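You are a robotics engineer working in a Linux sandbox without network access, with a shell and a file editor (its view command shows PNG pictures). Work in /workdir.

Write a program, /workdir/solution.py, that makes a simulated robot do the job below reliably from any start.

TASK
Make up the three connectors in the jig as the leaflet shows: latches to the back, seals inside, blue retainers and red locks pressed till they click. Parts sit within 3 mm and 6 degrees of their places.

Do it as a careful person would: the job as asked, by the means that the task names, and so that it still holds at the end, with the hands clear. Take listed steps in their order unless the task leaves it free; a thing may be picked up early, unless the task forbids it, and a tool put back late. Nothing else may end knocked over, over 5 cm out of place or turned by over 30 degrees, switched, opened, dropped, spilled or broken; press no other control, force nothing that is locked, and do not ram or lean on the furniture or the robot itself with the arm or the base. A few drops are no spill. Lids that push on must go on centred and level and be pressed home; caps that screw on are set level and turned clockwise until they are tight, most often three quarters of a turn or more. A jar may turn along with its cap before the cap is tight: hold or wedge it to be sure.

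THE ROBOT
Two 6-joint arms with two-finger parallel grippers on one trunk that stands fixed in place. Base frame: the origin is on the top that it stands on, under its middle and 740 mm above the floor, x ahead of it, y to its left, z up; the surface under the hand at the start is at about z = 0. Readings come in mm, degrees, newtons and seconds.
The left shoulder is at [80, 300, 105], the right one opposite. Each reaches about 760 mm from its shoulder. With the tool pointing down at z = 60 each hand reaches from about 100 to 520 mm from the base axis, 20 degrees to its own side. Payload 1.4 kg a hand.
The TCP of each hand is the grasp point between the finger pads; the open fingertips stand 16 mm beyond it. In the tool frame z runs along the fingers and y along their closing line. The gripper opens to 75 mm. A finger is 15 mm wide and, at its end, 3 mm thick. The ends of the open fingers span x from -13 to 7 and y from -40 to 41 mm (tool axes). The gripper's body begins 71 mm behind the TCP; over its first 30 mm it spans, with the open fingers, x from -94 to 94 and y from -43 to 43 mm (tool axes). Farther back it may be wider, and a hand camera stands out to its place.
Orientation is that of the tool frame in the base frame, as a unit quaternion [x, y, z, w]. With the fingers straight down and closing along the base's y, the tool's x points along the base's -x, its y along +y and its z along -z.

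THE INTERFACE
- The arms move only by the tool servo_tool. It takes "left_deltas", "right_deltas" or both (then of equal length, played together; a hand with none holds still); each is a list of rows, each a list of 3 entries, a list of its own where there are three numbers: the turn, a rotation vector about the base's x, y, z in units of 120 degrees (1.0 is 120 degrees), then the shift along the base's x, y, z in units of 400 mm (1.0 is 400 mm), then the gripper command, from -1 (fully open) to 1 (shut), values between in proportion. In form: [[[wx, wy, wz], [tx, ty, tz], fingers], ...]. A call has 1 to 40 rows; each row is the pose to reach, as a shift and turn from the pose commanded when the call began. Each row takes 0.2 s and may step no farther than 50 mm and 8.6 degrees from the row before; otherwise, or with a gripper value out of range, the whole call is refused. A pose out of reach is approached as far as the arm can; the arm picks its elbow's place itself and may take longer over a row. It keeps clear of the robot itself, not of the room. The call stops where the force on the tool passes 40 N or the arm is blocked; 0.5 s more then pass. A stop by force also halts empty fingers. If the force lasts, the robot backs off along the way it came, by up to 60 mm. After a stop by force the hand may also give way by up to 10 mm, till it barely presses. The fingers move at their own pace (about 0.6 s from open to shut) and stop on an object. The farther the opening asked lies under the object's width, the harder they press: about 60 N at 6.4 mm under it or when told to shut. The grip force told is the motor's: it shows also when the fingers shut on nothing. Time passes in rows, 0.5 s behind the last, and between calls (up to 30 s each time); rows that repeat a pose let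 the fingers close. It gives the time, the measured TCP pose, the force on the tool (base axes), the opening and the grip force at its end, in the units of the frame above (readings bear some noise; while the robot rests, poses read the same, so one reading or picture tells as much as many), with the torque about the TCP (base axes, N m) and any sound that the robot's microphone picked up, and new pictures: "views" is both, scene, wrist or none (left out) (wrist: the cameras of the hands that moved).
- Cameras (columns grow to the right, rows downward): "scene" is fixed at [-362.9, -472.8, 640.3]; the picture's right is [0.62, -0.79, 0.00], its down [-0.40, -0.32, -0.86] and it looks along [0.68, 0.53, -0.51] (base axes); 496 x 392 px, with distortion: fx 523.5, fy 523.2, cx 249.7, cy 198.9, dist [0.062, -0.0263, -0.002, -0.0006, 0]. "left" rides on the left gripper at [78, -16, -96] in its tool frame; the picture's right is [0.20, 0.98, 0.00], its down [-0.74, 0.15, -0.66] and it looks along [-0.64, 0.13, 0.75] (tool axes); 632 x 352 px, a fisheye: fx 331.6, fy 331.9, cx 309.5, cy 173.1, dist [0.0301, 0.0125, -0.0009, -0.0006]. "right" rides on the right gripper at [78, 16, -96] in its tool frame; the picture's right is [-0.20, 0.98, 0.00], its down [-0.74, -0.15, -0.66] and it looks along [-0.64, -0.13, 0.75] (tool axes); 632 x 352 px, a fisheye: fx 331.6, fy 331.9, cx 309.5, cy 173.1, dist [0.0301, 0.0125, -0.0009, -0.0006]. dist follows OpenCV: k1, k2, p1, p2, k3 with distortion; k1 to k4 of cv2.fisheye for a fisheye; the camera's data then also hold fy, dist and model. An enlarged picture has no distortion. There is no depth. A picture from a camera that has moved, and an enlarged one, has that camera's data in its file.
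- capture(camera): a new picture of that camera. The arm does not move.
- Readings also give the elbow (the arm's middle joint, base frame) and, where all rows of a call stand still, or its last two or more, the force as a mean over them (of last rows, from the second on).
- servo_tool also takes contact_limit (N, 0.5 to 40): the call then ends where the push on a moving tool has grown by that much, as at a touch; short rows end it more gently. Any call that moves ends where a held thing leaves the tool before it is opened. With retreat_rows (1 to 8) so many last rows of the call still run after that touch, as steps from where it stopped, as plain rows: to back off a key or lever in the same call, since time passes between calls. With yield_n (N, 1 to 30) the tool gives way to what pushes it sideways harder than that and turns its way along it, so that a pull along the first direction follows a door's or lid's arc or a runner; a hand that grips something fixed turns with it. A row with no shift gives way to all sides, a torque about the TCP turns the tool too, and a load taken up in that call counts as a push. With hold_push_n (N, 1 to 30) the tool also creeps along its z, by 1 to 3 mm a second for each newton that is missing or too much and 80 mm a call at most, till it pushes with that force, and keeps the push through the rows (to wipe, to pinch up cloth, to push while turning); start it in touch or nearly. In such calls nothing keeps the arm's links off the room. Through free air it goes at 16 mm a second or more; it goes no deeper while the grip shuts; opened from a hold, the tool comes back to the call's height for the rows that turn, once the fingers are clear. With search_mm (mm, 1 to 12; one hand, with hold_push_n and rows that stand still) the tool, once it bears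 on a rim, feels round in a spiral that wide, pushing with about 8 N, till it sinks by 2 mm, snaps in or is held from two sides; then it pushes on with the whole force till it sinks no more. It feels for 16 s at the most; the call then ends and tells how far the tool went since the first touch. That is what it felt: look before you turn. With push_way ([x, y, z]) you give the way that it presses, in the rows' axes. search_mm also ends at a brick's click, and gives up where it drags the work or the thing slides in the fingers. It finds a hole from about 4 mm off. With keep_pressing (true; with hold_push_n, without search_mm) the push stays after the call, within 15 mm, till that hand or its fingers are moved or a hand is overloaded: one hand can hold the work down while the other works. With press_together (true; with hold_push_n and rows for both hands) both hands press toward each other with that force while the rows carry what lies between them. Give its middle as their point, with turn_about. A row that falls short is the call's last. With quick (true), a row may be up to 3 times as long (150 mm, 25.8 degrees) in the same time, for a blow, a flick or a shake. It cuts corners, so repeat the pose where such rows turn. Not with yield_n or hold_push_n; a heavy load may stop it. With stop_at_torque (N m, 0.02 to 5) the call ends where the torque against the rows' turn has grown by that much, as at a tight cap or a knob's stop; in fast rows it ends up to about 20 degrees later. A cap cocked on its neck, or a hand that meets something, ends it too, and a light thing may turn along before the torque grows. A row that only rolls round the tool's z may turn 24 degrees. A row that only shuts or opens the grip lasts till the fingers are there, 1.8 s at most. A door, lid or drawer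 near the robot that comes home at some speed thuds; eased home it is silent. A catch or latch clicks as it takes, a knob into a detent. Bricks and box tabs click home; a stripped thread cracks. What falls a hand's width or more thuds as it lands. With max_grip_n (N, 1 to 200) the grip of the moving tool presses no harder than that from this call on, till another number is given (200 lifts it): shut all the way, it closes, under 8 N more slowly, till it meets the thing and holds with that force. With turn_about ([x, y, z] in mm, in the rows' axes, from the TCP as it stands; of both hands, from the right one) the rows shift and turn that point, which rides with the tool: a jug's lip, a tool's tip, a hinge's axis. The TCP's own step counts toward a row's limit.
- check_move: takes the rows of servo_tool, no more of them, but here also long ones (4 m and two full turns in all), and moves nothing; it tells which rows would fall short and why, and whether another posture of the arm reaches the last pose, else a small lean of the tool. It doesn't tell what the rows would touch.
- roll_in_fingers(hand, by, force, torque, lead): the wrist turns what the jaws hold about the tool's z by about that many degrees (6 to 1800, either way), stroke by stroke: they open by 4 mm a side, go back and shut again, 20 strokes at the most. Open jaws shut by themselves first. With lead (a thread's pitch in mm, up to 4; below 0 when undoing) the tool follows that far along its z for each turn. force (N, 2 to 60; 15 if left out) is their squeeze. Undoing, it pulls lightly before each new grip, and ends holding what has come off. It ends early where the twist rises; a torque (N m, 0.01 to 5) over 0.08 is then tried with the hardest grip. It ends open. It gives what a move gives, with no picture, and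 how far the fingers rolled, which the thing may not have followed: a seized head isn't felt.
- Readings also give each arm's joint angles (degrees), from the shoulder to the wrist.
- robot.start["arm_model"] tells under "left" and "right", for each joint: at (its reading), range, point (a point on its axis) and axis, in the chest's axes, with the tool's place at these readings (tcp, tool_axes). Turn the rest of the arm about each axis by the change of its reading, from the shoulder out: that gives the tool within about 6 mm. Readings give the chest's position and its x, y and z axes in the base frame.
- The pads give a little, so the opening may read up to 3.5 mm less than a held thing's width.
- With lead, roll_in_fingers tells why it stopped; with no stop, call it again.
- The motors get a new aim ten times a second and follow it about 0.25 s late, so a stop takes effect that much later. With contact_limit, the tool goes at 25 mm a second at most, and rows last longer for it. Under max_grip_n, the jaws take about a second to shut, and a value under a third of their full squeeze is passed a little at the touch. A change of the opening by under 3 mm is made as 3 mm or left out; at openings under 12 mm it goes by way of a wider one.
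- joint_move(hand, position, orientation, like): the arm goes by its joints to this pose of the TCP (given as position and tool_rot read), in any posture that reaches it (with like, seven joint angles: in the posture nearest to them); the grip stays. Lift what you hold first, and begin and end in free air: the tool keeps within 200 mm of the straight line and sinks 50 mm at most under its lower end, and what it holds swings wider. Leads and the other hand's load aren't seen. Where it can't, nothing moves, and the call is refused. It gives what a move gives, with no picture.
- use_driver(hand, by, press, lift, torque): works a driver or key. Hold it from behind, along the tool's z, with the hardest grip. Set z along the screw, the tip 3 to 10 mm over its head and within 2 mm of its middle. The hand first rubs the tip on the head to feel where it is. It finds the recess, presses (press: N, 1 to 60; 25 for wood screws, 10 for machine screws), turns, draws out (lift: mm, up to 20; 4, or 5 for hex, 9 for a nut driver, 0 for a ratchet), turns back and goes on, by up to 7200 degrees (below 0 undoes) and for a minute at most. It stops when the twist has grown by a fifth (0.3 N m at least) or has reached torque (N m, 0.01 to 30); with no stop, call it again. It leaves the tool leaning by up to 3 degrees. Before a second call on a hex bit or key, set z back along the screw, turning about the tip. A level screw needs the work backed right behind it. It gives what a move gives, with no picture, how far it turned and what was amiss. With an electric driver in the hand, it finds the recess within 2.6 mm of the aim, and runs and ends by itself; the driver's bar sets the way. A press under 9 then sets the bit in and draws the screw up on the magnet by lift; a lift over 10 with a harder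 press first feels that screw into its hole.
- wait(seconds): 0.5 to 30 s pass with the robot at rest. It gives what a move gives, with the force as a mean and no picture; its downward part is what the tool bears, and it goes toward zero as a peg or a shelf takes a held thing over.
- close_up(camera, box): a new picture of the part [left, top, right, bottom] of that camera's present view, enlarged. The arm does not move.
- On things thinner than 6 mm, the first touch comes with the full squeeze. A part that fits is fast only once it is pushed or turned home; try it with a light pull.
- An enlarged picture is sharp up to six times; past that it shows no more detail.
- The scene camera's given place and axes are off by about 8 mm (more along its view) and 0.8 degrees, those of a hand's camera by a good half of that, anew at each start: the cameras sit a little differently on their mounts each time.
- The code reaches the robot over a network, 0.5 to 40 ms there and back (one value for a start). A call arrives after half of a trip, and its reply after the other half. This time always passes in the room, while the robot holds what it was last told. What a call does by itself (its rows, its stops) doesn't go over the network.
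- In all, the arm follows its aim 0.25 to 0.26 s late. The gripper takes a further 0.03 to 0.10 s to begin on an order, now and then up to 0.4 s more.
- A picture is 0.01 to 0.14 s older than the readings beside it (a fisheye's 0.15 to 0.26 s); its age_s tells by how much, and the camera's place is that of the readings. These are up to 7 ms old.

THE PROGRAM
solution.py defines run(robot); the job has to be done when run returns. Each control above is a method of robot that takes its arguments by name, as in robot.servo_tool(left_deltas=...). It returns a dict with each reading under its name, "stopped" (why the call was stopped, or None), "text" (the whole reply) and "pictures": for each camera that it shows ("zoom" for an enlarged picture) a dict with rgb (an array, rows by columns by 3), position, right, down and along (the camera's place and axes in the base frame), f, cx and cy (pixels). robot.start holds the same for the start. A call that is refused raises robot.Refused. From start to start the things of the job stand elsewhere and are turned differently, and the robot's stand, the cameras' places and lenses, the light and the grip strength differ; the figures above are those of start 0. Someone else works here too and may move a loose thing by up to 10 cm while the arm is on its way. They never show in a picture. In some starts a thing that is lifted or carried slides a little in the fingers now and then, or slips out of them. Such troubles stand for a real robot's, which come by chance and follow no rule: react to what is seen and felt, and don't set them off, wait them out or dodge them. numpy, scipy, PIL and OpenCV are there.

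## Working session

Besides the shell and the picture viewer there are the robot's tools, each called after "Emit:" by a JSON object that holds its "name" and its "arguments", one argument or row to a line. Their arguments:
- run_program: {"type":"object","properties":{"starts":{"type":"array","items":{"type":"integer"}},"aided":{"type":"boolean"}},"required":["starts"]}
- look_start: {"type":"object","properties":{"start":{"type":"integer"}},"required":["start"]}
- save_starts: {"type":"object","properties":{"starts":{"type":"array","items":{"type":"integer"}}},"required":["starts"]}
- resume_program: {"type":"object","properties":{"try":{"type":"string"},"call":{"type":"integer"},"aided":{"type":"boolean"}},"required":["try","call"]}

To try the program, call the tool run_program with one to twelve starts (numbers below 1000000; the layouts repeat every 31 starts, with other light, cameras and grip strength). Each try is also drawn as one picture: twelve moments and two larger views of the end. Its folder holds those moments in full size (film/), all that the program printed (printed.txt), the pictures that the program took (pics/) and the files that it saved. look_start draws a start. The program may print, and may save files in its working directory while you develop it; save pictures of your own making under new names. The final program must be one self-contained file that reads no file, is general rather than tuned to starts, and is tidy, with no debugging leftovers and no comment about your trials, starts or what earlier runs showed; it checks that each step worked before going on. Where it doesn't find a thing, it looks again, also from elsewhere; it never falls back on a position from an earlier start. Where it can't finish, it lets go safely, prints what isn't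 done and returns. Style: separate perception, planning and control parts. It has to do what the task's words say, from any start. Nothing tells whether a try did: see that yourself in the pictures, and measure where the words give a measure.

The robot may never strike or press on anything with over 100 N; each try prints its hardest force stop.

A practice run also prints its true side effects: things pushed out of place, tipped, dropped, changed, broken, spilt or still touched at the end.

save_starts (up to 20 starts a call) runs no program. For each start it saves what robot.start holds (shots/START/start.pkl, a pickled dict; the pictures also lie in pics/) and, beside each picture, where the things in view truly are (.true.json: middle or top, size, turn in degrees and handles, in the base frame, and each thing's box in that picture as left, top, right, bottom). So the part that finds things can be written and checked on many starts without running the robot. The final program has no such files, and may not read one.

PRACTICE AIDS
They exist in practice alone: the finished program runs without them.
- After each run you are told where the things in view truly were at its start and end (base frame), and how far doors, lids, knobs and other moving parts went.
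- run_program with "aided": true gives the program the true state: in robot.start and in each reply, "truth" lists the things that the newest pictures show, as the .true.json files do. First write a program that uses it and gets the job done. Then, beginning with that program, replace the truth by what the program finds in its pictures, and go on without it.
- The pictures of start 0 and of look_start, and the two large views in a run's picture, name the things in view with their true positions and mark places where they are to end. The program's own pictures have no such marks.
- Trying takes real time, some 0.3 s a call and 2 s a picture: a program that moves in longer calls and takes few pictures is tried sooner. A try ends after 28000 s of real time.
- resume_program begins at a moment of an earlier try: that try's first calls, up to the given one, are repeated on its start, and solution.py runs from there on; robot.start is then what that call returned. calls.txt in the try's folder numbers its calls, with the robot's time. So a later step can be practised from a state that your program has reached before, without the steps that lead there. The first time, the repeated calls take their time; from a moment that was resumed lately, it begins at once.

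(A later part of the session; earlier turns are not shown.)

```bash
cd /workdir; cat dev/order.txt; wc -l dev/p*.py solution.py; cat dev/mk.sh; ls
```

```text
p0_head
p1_shape
p1b_things
p3_vision
p4_find
p2_kin
p5_plan
p6_arm
p7_bench
p8_job
    85 dev/p0_head.py
   113 dev/p1_shape.py
   112 dev/p1b_things.py
    52 dev/p2_kin.py
   267 dev/p3_vision.py
   143 dev/p4_find.py
   537 dev/p5_plan.py
   189 dev/p6_arm.py
   179 dev/p7_bench.py
   403 dev/p8_job.py
  2177 solution.py
  4257 total
#!/bin/bash
cd /workdir; (for f in $(cat dev/order.txt) "$@"; do cat dev/$f.py; done) > solution.py; python -c "import ast;ast.parse(open('solution.py').read())"; wc -l solution.py
dev
pics
runs
shots
solution.py
start0
tmp
```

```bash
cd /workdir; cat dev/p7_bench.py
```

```text
class Bench:
    """The two arms at the work place: safe travel, calibration and the search for the parts."""

    def __init__(self, robot):
        self.arms = {name: Arm(robot, name) for name in ("left", "right")}
        self.scene = Scene([arm.model.base for arm in self.arms.values()])
        self.rng = np.random.default_rng(0)

    @property
    def clicks(self):
        return sum(arm.clicks for arm in self.arms.values())

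    def other(self, arm):
        return next(other for other in self.arms.values() if other is not arm)

    def obstacles(self, arm, skip=None, parked=False):
        """What an arm has to keep clear of, with the other arm where it is or where it is parked."""
        other = self.other(arm)
        return self.scene.obstacles(other.model.balls(PARKED if parked else other.joints, 75)[-9:], skip)

    def clearance(self, arm, skip=None, load=(), floor=0.0):
        """A function of the joints: the gap to the obstacles, and to a level that the hand is to stay over."""
        obstacles = self.obstacles(arm, skip)

        def gap(joints):
            balls = arm.model.balls(joints, arm.opening, load)
            return min(obstacles.clearance(balls), (balls[:, 2] - balls[:, 3]).min() - floor)
        return gap

    def access(self, arm, skip=None):
        return Access(arm.model, self.obstacles(arm, skip, parked=True), arm.permits, arm.failures)

    def travel(self, arm, joints, skip=None, load=(), floor=32.0):
        if not arm.synced:
            arm.sync()
        for route in routes(arm.model, arm.joints, joints, self.clearance(arm, skip, load, floor), self.rng):
            if arm.allows(route, arm.grip):
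                return arm.follow(route, pace=0.7 if len(load) else 1.0)
        raise Trouble(f"no free way for the {arm.name} arm")

    def visit(self, arm, joints, floor=32.0):
        """Go to a posture to look from, if that can be done."""
        try:
            if self.clearance(arm)(joints) > 15 and arm.permits([joints], arm.opening):
                self.travel(arm, joints, floor=floor)
                return True
        except Trouble:
            pass
        return False

    def look_at(self, arm, point):
        """Bring the camera to some new place from which it sees a point close by, if that can be done."""
        postures = viewpoints(arm.model, point, (170, 210), self.clearance(arm), self.rng, 8, 16)
        return any(self.visit(arm, joints) for joints in postures)

    def park(self, arm):
        if np.abs(arm.joints - PARKED).max() > 4:
            self.travel(arm, PARKED)

    def see(self, view, skip=None):
        """Let a view know the things that may hide others in it."""
        view.blockers += [(shape, frame, 0.4) for shape, frame in self.scene.things(skip) if shape is not LEAFLET]
        return view

    def prepare(self):
        """Fold the arms, learn where the fingers are in their cameras, then find the jig and the leaflet."""
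        for arm in self.arms.values():
            arm.sync()
            arm.follow([folded(arm.joints[0])])
            self.find_fingers(arm)
        for arm in self.arms.values():
            views = self.swing(arm, range(100, -81, -30), folded)
            jig = max(map(find_jig, views), key=lambda fit: fit.score * min(fit.support, 90))
            if jig.score > 0.75:
                self.scene.jig = pose((*jig.frame[:2, 3], PLATE_TOP), turn(Z, heading(jig.frame[:3, 0])))
                self.scene.leaflet = find_leaflet(views, self.scene.jig).frame
                self.scene.fixed.append((find_walls(views, self.scene.jig, self.scene.bases), self.scene.jig))
                self.calibrate(arm)
                for view in views:
                    view.frame = arm.model.camera(view.joints)
                    view.blockers = [(view.blockers[0][0], arm.model.hand(view.joints), 0.8)]
                self.scene.leaflet = find_leaflet(views, self.scene.jig).frame
                self.scene.fixed[-1] = find_walls(views, self.scene.jig, self.scene.bases), self.scene.jig
                self.scene.spots = bare_spots(views, self.scene.jig)
                return
            arm.follow([PARKED])
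        raise Trouble("the jig was not found")

    def find_fingers(self, arm):
        for swing in (-35, -15, -55, 10):
            arm.follow([folded(swing)])
            view = arm.zoom(apply(arm.hand, FINGERTIP), 56)
            view.frame, view.blockers = arm.model.given_mount, []
            fingers = find_fingers(view, arm.opening)
            if fingers.score > 0.85:
                arm.model.mount = arm.model.camera_on_hand = inverse(fingers.frame) @ view.frame
                arm.gains = colour_gains(view, fingers)
                return
        raise Trouble(f"the {arm.name} camera does not show the fingers")

    def swing(self, arm, swings, posture):
        views = []
        for swing in swings:
            arm.follow([posture(swing)])
            views.append(arm.look())
        return views

    def calibrate(self, arm):
        """Look at the jig from postures that differ widely, and fit the arm's model to what is seen."""
        scene, first = self.scene, not self.other(arm).calibrated
        self.park(self.other(arm))
        farthest = max(300, length(scene.jig[:2, 3] - arm.model.base[:2]) - 150)
        postures = viewpoints(arm.model, scene.jig[:3, 3], (200, farthest), self.clearance(arm, floor=55), self.rng, 40, 28)
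        visited, sightings = [folded(0) + 300], []
        while postures and len(sightings) < 9 and len(visited) < 30:
            postures.sort(key=lambda joints: min(length((joints - old) * (1, 1, 1, 1, 1, 0.5)) for old in visited))
            visited.append(postures.pop())
            if not self.visit(arm, visited[-1], floor=55):
                continue
            fit = find_jig(arm.look()) if len(sightings) < 3 else Fit(JIG, scene.jig, 1.0)
            if fit.score > 0.5:
                view = arm.zoom(apply(fit.frame, JIG.middle), 135)
                view.blockers += [(shape_of(part), fit.frame @ inverse(scene.jig) @ scene.parts[part], 2.0) for part in scene.seated]
                fit = track(view, JIG, fit.frame, 10, (10, 3), depths=(-6, 0, 6))
                if fit.score > 0.85:
                    sightings.append((view.joints, inverse(view.frame) @ fit.frame))
                    scene.jig, misfits = calibrate(arm.model, sightings, scene.jig, not first)
        if len(sightings) < 4 or np.median(misfits) > 3:
            raise Trouble(f"the {arm.name} arm could not be calibrated")
        arm.calibrated = True

    def inspect(self, arm, kinds, farthest, thorough, rejected):
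        """Look for patches of the parts' colours in the camera's view, and enlarge those that are new."""
        scene, wide = self.scene, arm.look()
        for kind in kinds:
            colour, sizes = SHAPES[kind][0].colour, [size for size in range(3) if (kind, size) not in scene.seated]
            alike = {colour} | ({"slate"} if colour == "white" or colour == "blue" and not thorough else set())
            wide.blockers[1:] = [(shape, frame, 0) for shape, frame in scene.things() if shape.colour in alike or shape is LEAFLET]
            hidden = wide.covered(3)
            hidden[int(0.84 * wide.size[1]):] = True
            for place in blobs(wide, colour, 20 if kind == "housing" else 7, (60, 4000), hidden):
                if (length(place - wide.eye) > farthest or not wide.holds(wide.project(place)[0], 8)
                        or sum(length(place - old) < 20 for old in rejected) >= 2
                        or length(place - scene.jig[:3, 3]) > 520 or all((kind, size) in scene.parts for size in sizes)):
                    continue
                view, raised = self.see(arm.zoom(place, 48)), scene.landing(wide.eye, place)
                for leaning, spot in product((False, True)[:1 + thorough], (place, raised)[:1 + (raised[2] > place[2] + 3)]):
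                    fit = identify(view, kind, spot, sizes, spot[2] - place[2], leaning)
                    if convincing(fit):
                        scene.enter((kind, SHAPES[kind].index(fit.shape)), fit.frame)
                        break
                else:
                    rejected.append(place)

    def survey(self, wanted, rounds=None):
        """Search with one arm and then the other, from more and more postures, till the parts are found."""
        def missing():
            return sorted({part[0] for part in wanted if part not in self.scene.parts})

        first, second = sorted(self.arms.values(), key=lambda arm: length(arm.model.base - self.scene.jig[:3, 3]))
        for arm, posture, farthest, thorough in ((first, "sideways", 400, False), (first, "ahead", 480, False),
                                                 (first, "backways", 480, True), (first, "far", 620, True),
                                                 (first, "sideways", 480, True),
                                                 (second, "sideways", 480, False), (second, "ahead", 620, True))[:rounds]:
            rejected = []
            for swing in sorted(range(-90 if arm is first else 10, 111, 25), reverse=arm.joints[0] > 10):
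                if not missing():
                    return
                self.enlist(arm)
                if self.visit(arm, np.r_[swing, LOOKOUTS[posture]]):
                    self.inspect(arm, missing(), farthest, thorough, rejected)

    def enlist(self, arm):
        """Get an arm ready for work, with the other one out of its way."""
        self.park(self.other(arm))
        if not arm.calibrated:
            self.calibrate(arm)
```

```bash
cd /workdir; sed -n 1,420p dev/p8_job.py
```

```text
class Job:
    """The steps that bring each part from the table to its seat."""
    SQUEEZE = {"housing": 35, "seal": 14, "retainer": 45, "lock": 14}
    ATTEMPTS = 24

    def __init__(self, bench):
        self.bench, self.scene = bench, bench.scene
        self.arm, self.load = None, None        # the arm at work; the part in its hand, with its pose there
        self.offered = {}                       # the parts brought to their seats: by which arm, after how many clicks
        self.fumbles = 0                        # how many picks in a row have failed

    def locate(self, arm, part, radius, leniency):
        """Find a loose part again, close to where it was last seen. While other things hide it, it is taken to be there."""
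        scene, frame, shape = self.scene, self.scene.parts[part], shape_of(part)
        view = self.bench.see(arm.zoom(apply(frame, shape.middle), 28 + radius), part)
        if Outline(view, shape, frame).weight.sum() < 10:
            return frame
        kin = [(part[0], size) for size in range(3) if part[0] == "lock" and (part[0], size) not in scene.seated | {part}]
        for slack in (((8, 8, 2.5), (1.5, 1.5, 8)), ((8, 8, 6), 8))[not lies_flat(shape, frame):]:
            fit, *rivals = (sized(view, track(view, shape_of(other), frame, radius, slack, (-3, 0, 3), (-6, 0, 6)))
                            for other in [part] + kin)
            if convincing(fit, support=9):
                break
        for rival in best(rivals):
            if convincing(rival) and rival.score > fit.score + 0.05:
                scene.enter((part[0], SHAPES[part[0]].index(rival.shape)), rival.frame)
                raise Trouble(f"another one was taken for the {name_of(part)}")
        if not convincing(fit, leniency) and not convincing(fit, support=9):
            del scene.parts[part]
            raise Trouble(f"the {name_of(part)} is no longer where it was")
        scene.parts[part] = fit.frame
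        return fit.frame

    def in_hand(self, arm, part, guess, view=None, swings=(0,)):
        """The pose of a held part in the hand's frame. Swings are angles by which it may have turned there."""
        shape = shape_of(part)
        view = view or arm.zoom(apply(arm.hand @ guess, shape.middle), 34)
        frame, blockers = view.frame, view.blockers
        view.frame, view.blockers = arm.model.camera_on_hand, [(fingers_shape(arm.opening), np.eye(4), 0.8)]
        pivot = apply(guess, LOCK_HEAD) if part[0] == "lock" else PINCH
        fit = best(track(view, shape, nudged(guess, spin=angle * Y, about=pivot), 6, ((2, 0.7, 2), (1.5, 6, 1.5)))
                   for angle in swings)[0]
        if not convincing(fit, support=12):
            fit = best([fit] + [track(view, shape, nudged(guess, spin=angle * Y, about=pivot), 10, ((6, 2, 6), (4, 12, 4)), (-4, 0, 4))
                                for angle in range(-60, 61, 12)])[0]
        view.frame, view.blockers = frame, blockers
        if not convincing(fit, 0.2) and not convincing(fit, support=12):
            raise Trouble(f"the {name_of(part)} is not seen in the fingers")
        self.load = part, fit.frame
        return fit.frame

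    def come_over(self, arm, part, hand, opening):
        """Bring the hand over a pose at a part, and find the part from there."""
        hover = arm.model.solve(nudged(hand, LIFT * Z), margin=1)
        if hover is None:
            raise Trouble(f"the {name_of(part)} is out of reach")
        arm.set_fingers(opening)
        self.bench.travel(arm, hover)
        return self.locate(arm, part, 14, 0.12)

    def drag(self, arm, part, rot, side, shift):
        """Draw a part over the table, with a fingertip pressed on top of it."""
        frame = self.come_over(arm, part, touch_pose(part, self.scene.parts[part], rot, side)[0], WIDEST if side else 30)
        hand, tip = touch_pose(part, frame, rot, side)
        if not side:
            arm.set_fingers(0, 20)
        arm.settle(nudged(hand, 10 * Z), tip, 1.0)
        arm.descend(hand)
        arm.push(hand, tip, -4 * Z)
        del self.scene.parts[part]
        for aim in range(10, int(length(shift)) + 30, 8):
            surplus = max(0, aim - length(shift))
            arm.push(nudged(hand, (aim - surplus) * unit(shift)), tip, -4 * Z + (2 + 0.3 * surplus) * unit(shift))
            moved = (apply(arm.hand, tip) - apply(hand, tip)) * (1, 1, 0)
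            if moved @ unit(shift) > length(shift) - 3 or arm.over(hand, tip) < -5:
                break
        arm.push(arm.hand, tip, 2 * Z)
        arm.lift(LIFT)
        arm.set_fingers(50)

    def pick(self, arm, part, grasp):
        """Take a part from the table and lift it. Returns its pose in the hand."""
        shape, allowance = shape_of(part), np.zeros(3)
        frame = self.come_over(arm, part, self.scene.parts[part] @ grasp.frame, grasp.opening)
        if not np.isfinite(self.bench.access(arm, part).discomfort(frame @ grasp.frame, grasp.opening, tolerance=1.2)):
            raise Trouble(f"there is less room at the {name_of(part)} than it seemed")
        for leniency in (1.0, 1.2, 1.5):
            goal = nudged(frame @ grasp.frame, allowance)
            rise = apply(frame, shape.points)[:, 2].max() - apply(goal, FINGERTIP * Z)[2] + 6
            arm.settle(nudged(goal, rise * Z), PINCH, 1.2)
            arm.descend(goal)
            if arm.over(goal, PINCH) > 6:
                raise Trouble(f"a finger came down on something at the {name_of(part)}")
            frame = self.locate(arm, part, 6, 0.2)
            miss, closing = apply(arm.hand, PINCH) - apply(frame @ grasp.frame, PINCH), goal[:3, 1]
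            room = min(3.0, 0.25 * (grasp.closed.opening - grasp.width))
            limits = (1.5, room, 3.5) if part[0] == "lock" else (2.5, room, 1.6)
            if (np.abs(np.array([np.cross(closing, Z), closing, Z]) @ miss) < leniency * np.array(limits)).all():
                break
            allowance += 0.5 * (apply(goal, PINCH) - allowance - apply(arm.hand, PINCH))
            arm.lift(rise + 8)
        else:
            raise Trouble(f"the fingers would not settle round the {name_of(part)}")
        held = nudged(inverse(grasp.closed.frame), -(miss @ goal[:3, :3]) * (1, 0, 1))
        arm.set_fingers(0, self.SQUEEZE[part[0]])
        if not -5 < arm.opening - grasp.width < 2.5:
            arm.set_fingers(grasp.opening)
            del self.scene.parts[part]
            raise Trouble(f"the fingers did not close on the {name_of(part)}")
        self.load = part, held
        arm.lift(LIFT)
        return self.in_hand(arm, part, held)

    def carry(self, arm, part, held, places, height):
        """Carry a part to a height over the place that the arm reaches best. Returns the index of that place."""
        access = self.bench.access(arm, part)
        costs = [access.discomfort(nudged(place @ inverse(held), 10 * Z), arm.opening, height - 10) + 0.5 * index
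                 for index, place in enumerate(places)]
        if not np.isfinite(min(costs)):
            raise Trouble(f"the {name_of(part)} can't be brought there as it is held")
        index = int(np.argmin(costs))
        joints = arm.model.solve(nudged(places[index] @ inverse(held), height * Z), margin=1)
        self.bench.travel(arm, joints, part, apply(held, shape_of(part).points), floor=20)
        return index

    def let_go(self, arm):
        self.load = None
        arm.set_fingers(arm.opening + 12)
        arm.lift(38)

    def set_down(self, arm, part, held, place):
        self.carry(arm, part, held, [place], LIFT)
        with suppress(Trouble):
            held = self.in_hand(arm, part, held)
        arm.slide(nudged(clear_of_table(place, inverse(held)) @ inverse(held), -1.0 * Z), pace=0.2)
        self.scene.parts[part] = resting(shape_of(part), levelled(place[:3, :3]), apply(arm.hand @ held, shape_of(part).middle))
        self.let_go(arm)

    def turn_lock(self, arm, part, held):
        """Swing a lock between the fingers, against the edge of the jig's plate, till it points along them."""
        for _ in range(4):
            angle = lock_angle(held)
            if angle < 10:
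                return held
            plan = plan_swing(self.scene, part, held, self.bench.access(arm, part), arm.opening)
            if plan is None:
                break
            edge, tilt = plan
            outset = swing_pose(edge, held, tilt, 4)
            self.carry(arm, part, held, [outset @ held], 24)
            arm.settle(nudged(outset, 10 * Z), held[:3, 3], 1.5)
            arm.descend(outset)
            arm.set_fingers(0, 4)
            arm.slide(swing_pose(edge, held, tilt), pace=0.15)
            force, back = 2.2, edge[:3, 1]
            while angle > 4 and force < 9:
                stride = min(5, angle - 2)
                aim = angle - stride
                arm.push(swing_pose(edge, swung(held, aim), min(tilt, aim)), held[:3, 3], -force * back)
                hand = inverse(edge) @ arm.hand
                angle = min(range(-20, int(angle) + 1), key=lambda guess: abs((hand @ swung(held, guess))[1, 3] - 1.75))
                self.note("swing", force, angle, (hand @ swung(held, angle))[:3, 3])
                force = max(0.5, force + 0.11 * (angle - aim))
            arm.slide(nudged(arm.hand, 6 * back), pace=0.2)
            arm.set_fingers(0, 25)
            arm.lift(22)
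            held = self.in_hand(arm, part, swung(held, max(angle, 0)), swings=(0, -10, 10, 20))
        raise Trouble(f"the {name_of(part)} would not swing in the fingers")

    def sight_seat(self, arm, part, held):
        """Measure a held part and its seat in one picture. Returns both."""
        shape, frame = self.scene.receiver(part)
        middle = (apply(arm.hand @ held, shape_of(part).middle) + self.scene.seat(part)[:3, 3]) / 2
        view = arm.zoom(middle, 45)
        held = self.in_hand(arm, part, held, view)
        view.blockers += [(shape_of(part), arm.hand @ held, 0.6)]
        return held, self.find_receiver(view, part) @ seat_in_receiver(part)

    def find_receiver(self, view, part):
        shape, frame = self.scene.receiver(part)
        own = shape, LEAFLET, shape_of(("housing", part[1])), shape_of(("retainer", part[1]))
        view.blockers += [(other, place, 0.4) for other, place in self.scene.things(part) if other not in own]
        fit = track(view, shape, frame, 5, (1.5, 0.4 if shape is JIG else 1.0))
        if fit.score < 0.6:
            raise Trouble(f"the seat of the {name_of(part)} is not seen")
        return fit.frame

    def insert(self, arm, part, held):
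        """Line a held part up over its seat, put it in as far as the fingers allow, and let go."""
        kind, depth, clicks = part[0], DEPTHS[part[0]], self.bench.clicks
        if entry(part, held) < 3.2:
            raise Trouble(f"the {name_of(part)} sits too deep between the fingers")
        self.offered[part] = arm, clicks
        twin = twins(part)[self.carry(arm, part, held, [nudged(self.scene.seat(part), depth * Z) @ twin for twin in twins(part)], 24)]
        arm.failures.append(nudged(self.scene.seat(part) @ twin @ inverse(held), 19 * Z))
        held, seat = self.sight_seat(arm, part, held)
        for offset in ((0, 0), (1.3, 0), (-1.3, 0), (0, 1.3), (0, -1.3)):
            for _ in range(3):
                arm.settle(nudged(seat @ twin @ inverse(held), (depth + 7) * Z), held[:3, 3], 0.6)
                held, seat = self.sight_seat(arm, part, held)
                shift, spin = difference(seat @ twin, arm.hand @ held)
                if length(shift[:2]) < 0.9 and length(spin) < 2.0:
                    break
            goal, point, spare = seat @ twin @ inverse(held), held[:3, 3], depth - entry(part, held)
            goal = nudged(goal, spare * Z + goal[:3, :2] @ offset)
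            arm.descend(goal)
            if arm.over(goal, point) > 0.8:
                arm.push(goal, point, -4 * Z)
            if arm.over(goal, point) < np.clip(entry(part, held) - 1.8, 1.2, 3):
                break
            arm.lift(16)
            held, seat = self.sight_seat(arm, part, held)
        else:
            raise Trouble(f"the {name_of(part)} does not go into its seat")
        arm.failures.pop()
        self.scene.parts[part], self.load = nudged(self.scene.seat(part), spare * Z), None
        if kind == "retainer":
            self.press(arm, goal, point, 26)
        elif kind == "housing" and arm.over(goal, point) > 1.5:
            self.press(arm, goal, point, 14)
        if kind != "retainer" and self.bench.clicks == clicks:
            arm.push(nudged(goal, max(0, arm.over(goal, point)) * Z), point, (0 if kind == "seal" else 1.5) * Z)
        self.let_go(arm)

    def press(self, arm, hand, point, most):
        """Press down harder and harder, till a click is heard."""
        clicks = arm.clicks
        for force in range(6, most + 1, 4):
            arm.push(hand, point, -force * Z)
            self.note("press", force, apply(arm.hand, point) - apply(hand, point))
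            if arm.clicks > clicks:
                break
        arm.push(arm.hand, point, 0 * Z)

    def measure_gap(self, arm, part):
        """How far a part stands over its seat, measured against what takes it. One that is cocked has to be well in."""
        shape, seat = shape_of(part), self.scene.seat(part)
        view = arm.zoom(apply(seat, shape.middle), 40)
        view.blockers += [(shape, seat, 0.6), (shape, self.scene.parts.get(part, seat), 0.6)]
        receiver = self.find_receiver(view, part)
        view.blockers = view.blockers[:1] + view.blockers[3:] + [(self.scene.receiver(part)[0], receiver, -0.2)]
        seat = receiver @ seat_in_receiver(part)
        level = [nudged(seat, gap * Z) for gap in np.arange(0, DEPTHS[part[0]] + 1)]
        fit = best(refine([view], shape, start, (6, 3, 3), ((0.3, 0.3, 5), 1.0)) for start in level)[0]
        self.note("gap", fit.score, fit.support)
        if fit.score < 0.65:
            fit = best(refine([view], shape, nudged(start, spin=tilt * start[:3, 0], about=apply(start, shape.middle)),
                              (10, 6, 3, 3), ((1, 1, 5), (8, 5, 2))) for start in level[::2] for tilt in (-16, 0, 16))[0]
            self.note("cocked", fit)
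            if not convincing(fit, 0.05) or fit.frame[2, 2] < 0.985 and apply(inverse(seat) @ fit.frame, shape.points)[:, 2].max() > 20:
                raise Trouble(f"the {name_of(part)} is not seen in its seat")
        self.scene.parts[part] = self.scene.seat(part) @ inverse(seat) @ fit.frame
        return (apply(fit.frame, shape.middle) - apply(seat, shape.middle))[2]

    def gap_to_seat(self, arm, part):
        """The gap under a part, seen from where the hand is or else from elsewhere; infinite if it isn't there."""
        for attempt in range(3):
            if not attempt or self.bench.look_at(arm, apply(self.scene.seat(part), shape_of(part).middle)):
                with suppress(Trouble):
                    return self.measure_gap(arm, part)
        return np.inf

    def press_with_tips(self, arm, part):
        """Push a part home with the ends of the shut fingers; a cocked one on its high side."""
        seat = self.scene.seat(part)
        top = apply(seat, shape_of(part).high * Z) - 9 * self.scene.parts.get(part, seat)[:3, 2] * (1, 1, 0)
        tip = np.array([-1.0 if part[0] == "seal" else 1.3, 0, 16])
        access = self.bench.access(arm, part)
        rots = [turn(Z, heading(seat[:3, 0]) + yaw) @ DOWN for yaw in ((0, 180) if part[0] == "seal" else (0, 90, 180, 270))]
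        goal = min((pose(top - rot @ tip, rot) for rot in rots),
                   key=lambda hand: access.discomfort(nudged(hand, 12 * Z), 0) + 0.05 * length(difference(hand, arm.hand)[1]))
        arm.set_fingers(0, 20)
        self.bench.travel(arm, arm.reach(nudged(goal, 34 * Z), arm.model.solve(goal)))
        arm.settle(nudged(goal, 18 * Z), tip)
        arm.descend(goal)
        self.press(arm, goal, tip, 14 if part[0] == "seal" else 34)
        arm.lift(36)
        arm.set_fingers(50)

    def note(self, *words):
        pass

    def choose(self, planner, part):
        """Plan with the arms that are calibrated, and failing that with both."""
        accesses = {name: self.bench.access(arm, part) for name, arm in self.bench.arms.items()}
        ready = {name: access for name, access in accesses.items() if self.bench.arms[name].calibrated}
        return planner(self.scene, part, ready) or (planner(self.scene, part, accesses) if ready != accesses else None)

    def fetch(self, part):
        """Put a part into its seat, or else move it to where it can be taken better."""
        if part not in self.scene.parts and self.arm:
            self.bench.inspect(self.arm, [part[0]], 300, True, [])
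        self.bench.survey([part])
        if part not in self.scene.parts:
            raise Trouble(f"the {name_of(part)} was not found")
        plan = self.choose(plan_fetch, part)
        drag = self.choose(plan_drag, part) if plan is None or self.fumbles >= 2 else None
        self.note("plan", plan and (plan[0], self.scene.parts[part] @ plan[1].frame, plan[1].opening, plan[2]), drag)
        if plan is None and drag is None:
            del self.scene.parts[part]
            raise Trouble(f"there is no way to fetch the {name_of(part)}")
        arm = self.arm = self.bench.arms[(drag or plan)[0]]
        self.bench.enlist(arm)
        if drag:
            self.fumbles = 0
            arm.failures.append(touch_pose(part, self.scene.parts[part], *drag[1:3])[0])
            return self.drag(arm, part, *drag[1:])
        _, grasp, place = plan
        self.fumbles += 1
        arm.failures.append(self.scene.parts[part] @ grasp.frame)
        held = self.pick(arm, part, grasp)
        self.fumbles = 0
        arm.failures.pop()
        if place is not None:
            self.set_down(arm, part, held, place)
        else:
            self.insert(arm, part, self.turn_lock(arm, part, held) if part[0] == "lock" else held)

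    def make_fast(self, part):
        """Press a part that was brought to its seat till it is home. Tells whether it is in its seat at all."""
        (arm, clicks), seat = self.offered[part], self.scene.seat(part)
        if length(self.scene.parts.get(part, seat)[:3, 3] - seat[:3, 3]) > 30:
            return False
        self.arm = arm
        self.bench.enlist(arm)
        for attempt in range(4):
            gap, clicked = self.gap_to_seat(arm, part), self.bench.clicks > clicks
            if gap > DEPTHS[part[0]] - 1 and not clicked:
                self.scene.parts.pop(part, None)
                return False
            if clicked and (gap < 1.5 or attempt) if part[0] in ("retainer", "lock") else gap < 1.3:
                self.scene.parts[part] = seat
                self.scene.seated.add(part)
                return True
            self.press_with_tips(arm, part)
        raise Trouble(f"the {name_of(part)} does not go home")

    def clear_hand(self, arm, lean):
        """Get the hand up into free air, and put down what it still holds."""
        if self.load is None and arm.grip == 1 and arm.opening > 6:
            arm.set_fingers(arm.opening + 12)
        if apply(arm.hand, PINCH)[2] < 90:
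            arm.lift(30, lean)
        if self.load is not None:
            part, held = self.load
            self.scene.parts.pop(part, None)
            arm.set_fingers(0, self.SQUEEZE[part[0]])
            if arm.opening > 6:
                plan = plan_parking(self.scene, part, held, arm.hand, self.bench.access(arm, part), arm.opening)
                if plan is None:
                    raise Trouble(f"there is no free place for the {name_of(part)}")
                self.set_down(arm, part, held, *plan)
            self.load = None
        arm.set_fingers(50)

    def recover(self):
        """After a mishap: leave the arm at work empty and in free air."""
        for lean in (0, 0.3, 0.8) if self.arm else ():
            try:
                return self.clear_hand(self.arm, lean)
            except Trouble as trouble:
                self.note("TROUBLE in recover", trouble)
        if self.arm:
            self.load = None
            with suppress(Trouble):
                self.arm.set_fingers(60)

    def install(self, part):
        """Bring a part to its seat and make it fast, beginning anew after any mishap."""
        last = "it does not stay in its seat"
        for _ in range(self.ATTEMPTS):
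            try:
                if part in self.offered and self.make_fast(part):
                    return
                self.fetch(part)
            except Trouble as trouble:
                self.note("TROUBLE", trouble)
                last = trouble
                self.recover()
        raise Trouble(f"the {name_of(part)} could not be fitted: {last}")


STEPS = ([("housing", size) for size in (2, 1, 0)] + [(kind, 2) for kind in ("seal", "retainer", "lock")]
         + list(product(("seal", "retainer", "lock"), (1, 0))))


def run(robot):
    bench = Bench(robot)
    job = Job(bench)
    try:
        bench.prepare()
        bench.survey(STEPS, 2)
        for part in STEPS:
            job.install(part)
    except Trouble as trouble:
        print(f"Stopped: {trouble}.")
    for arm in bench.arms.values():
        with suppress(Trouble):
            bench.park(arm)
    undone = [name_of(part) for part in STEPS if part not in bench.scene.seated]
    print("Not fitted: " + ", ".join(undone) + "." if undone else "All three connectors are made up.")
```

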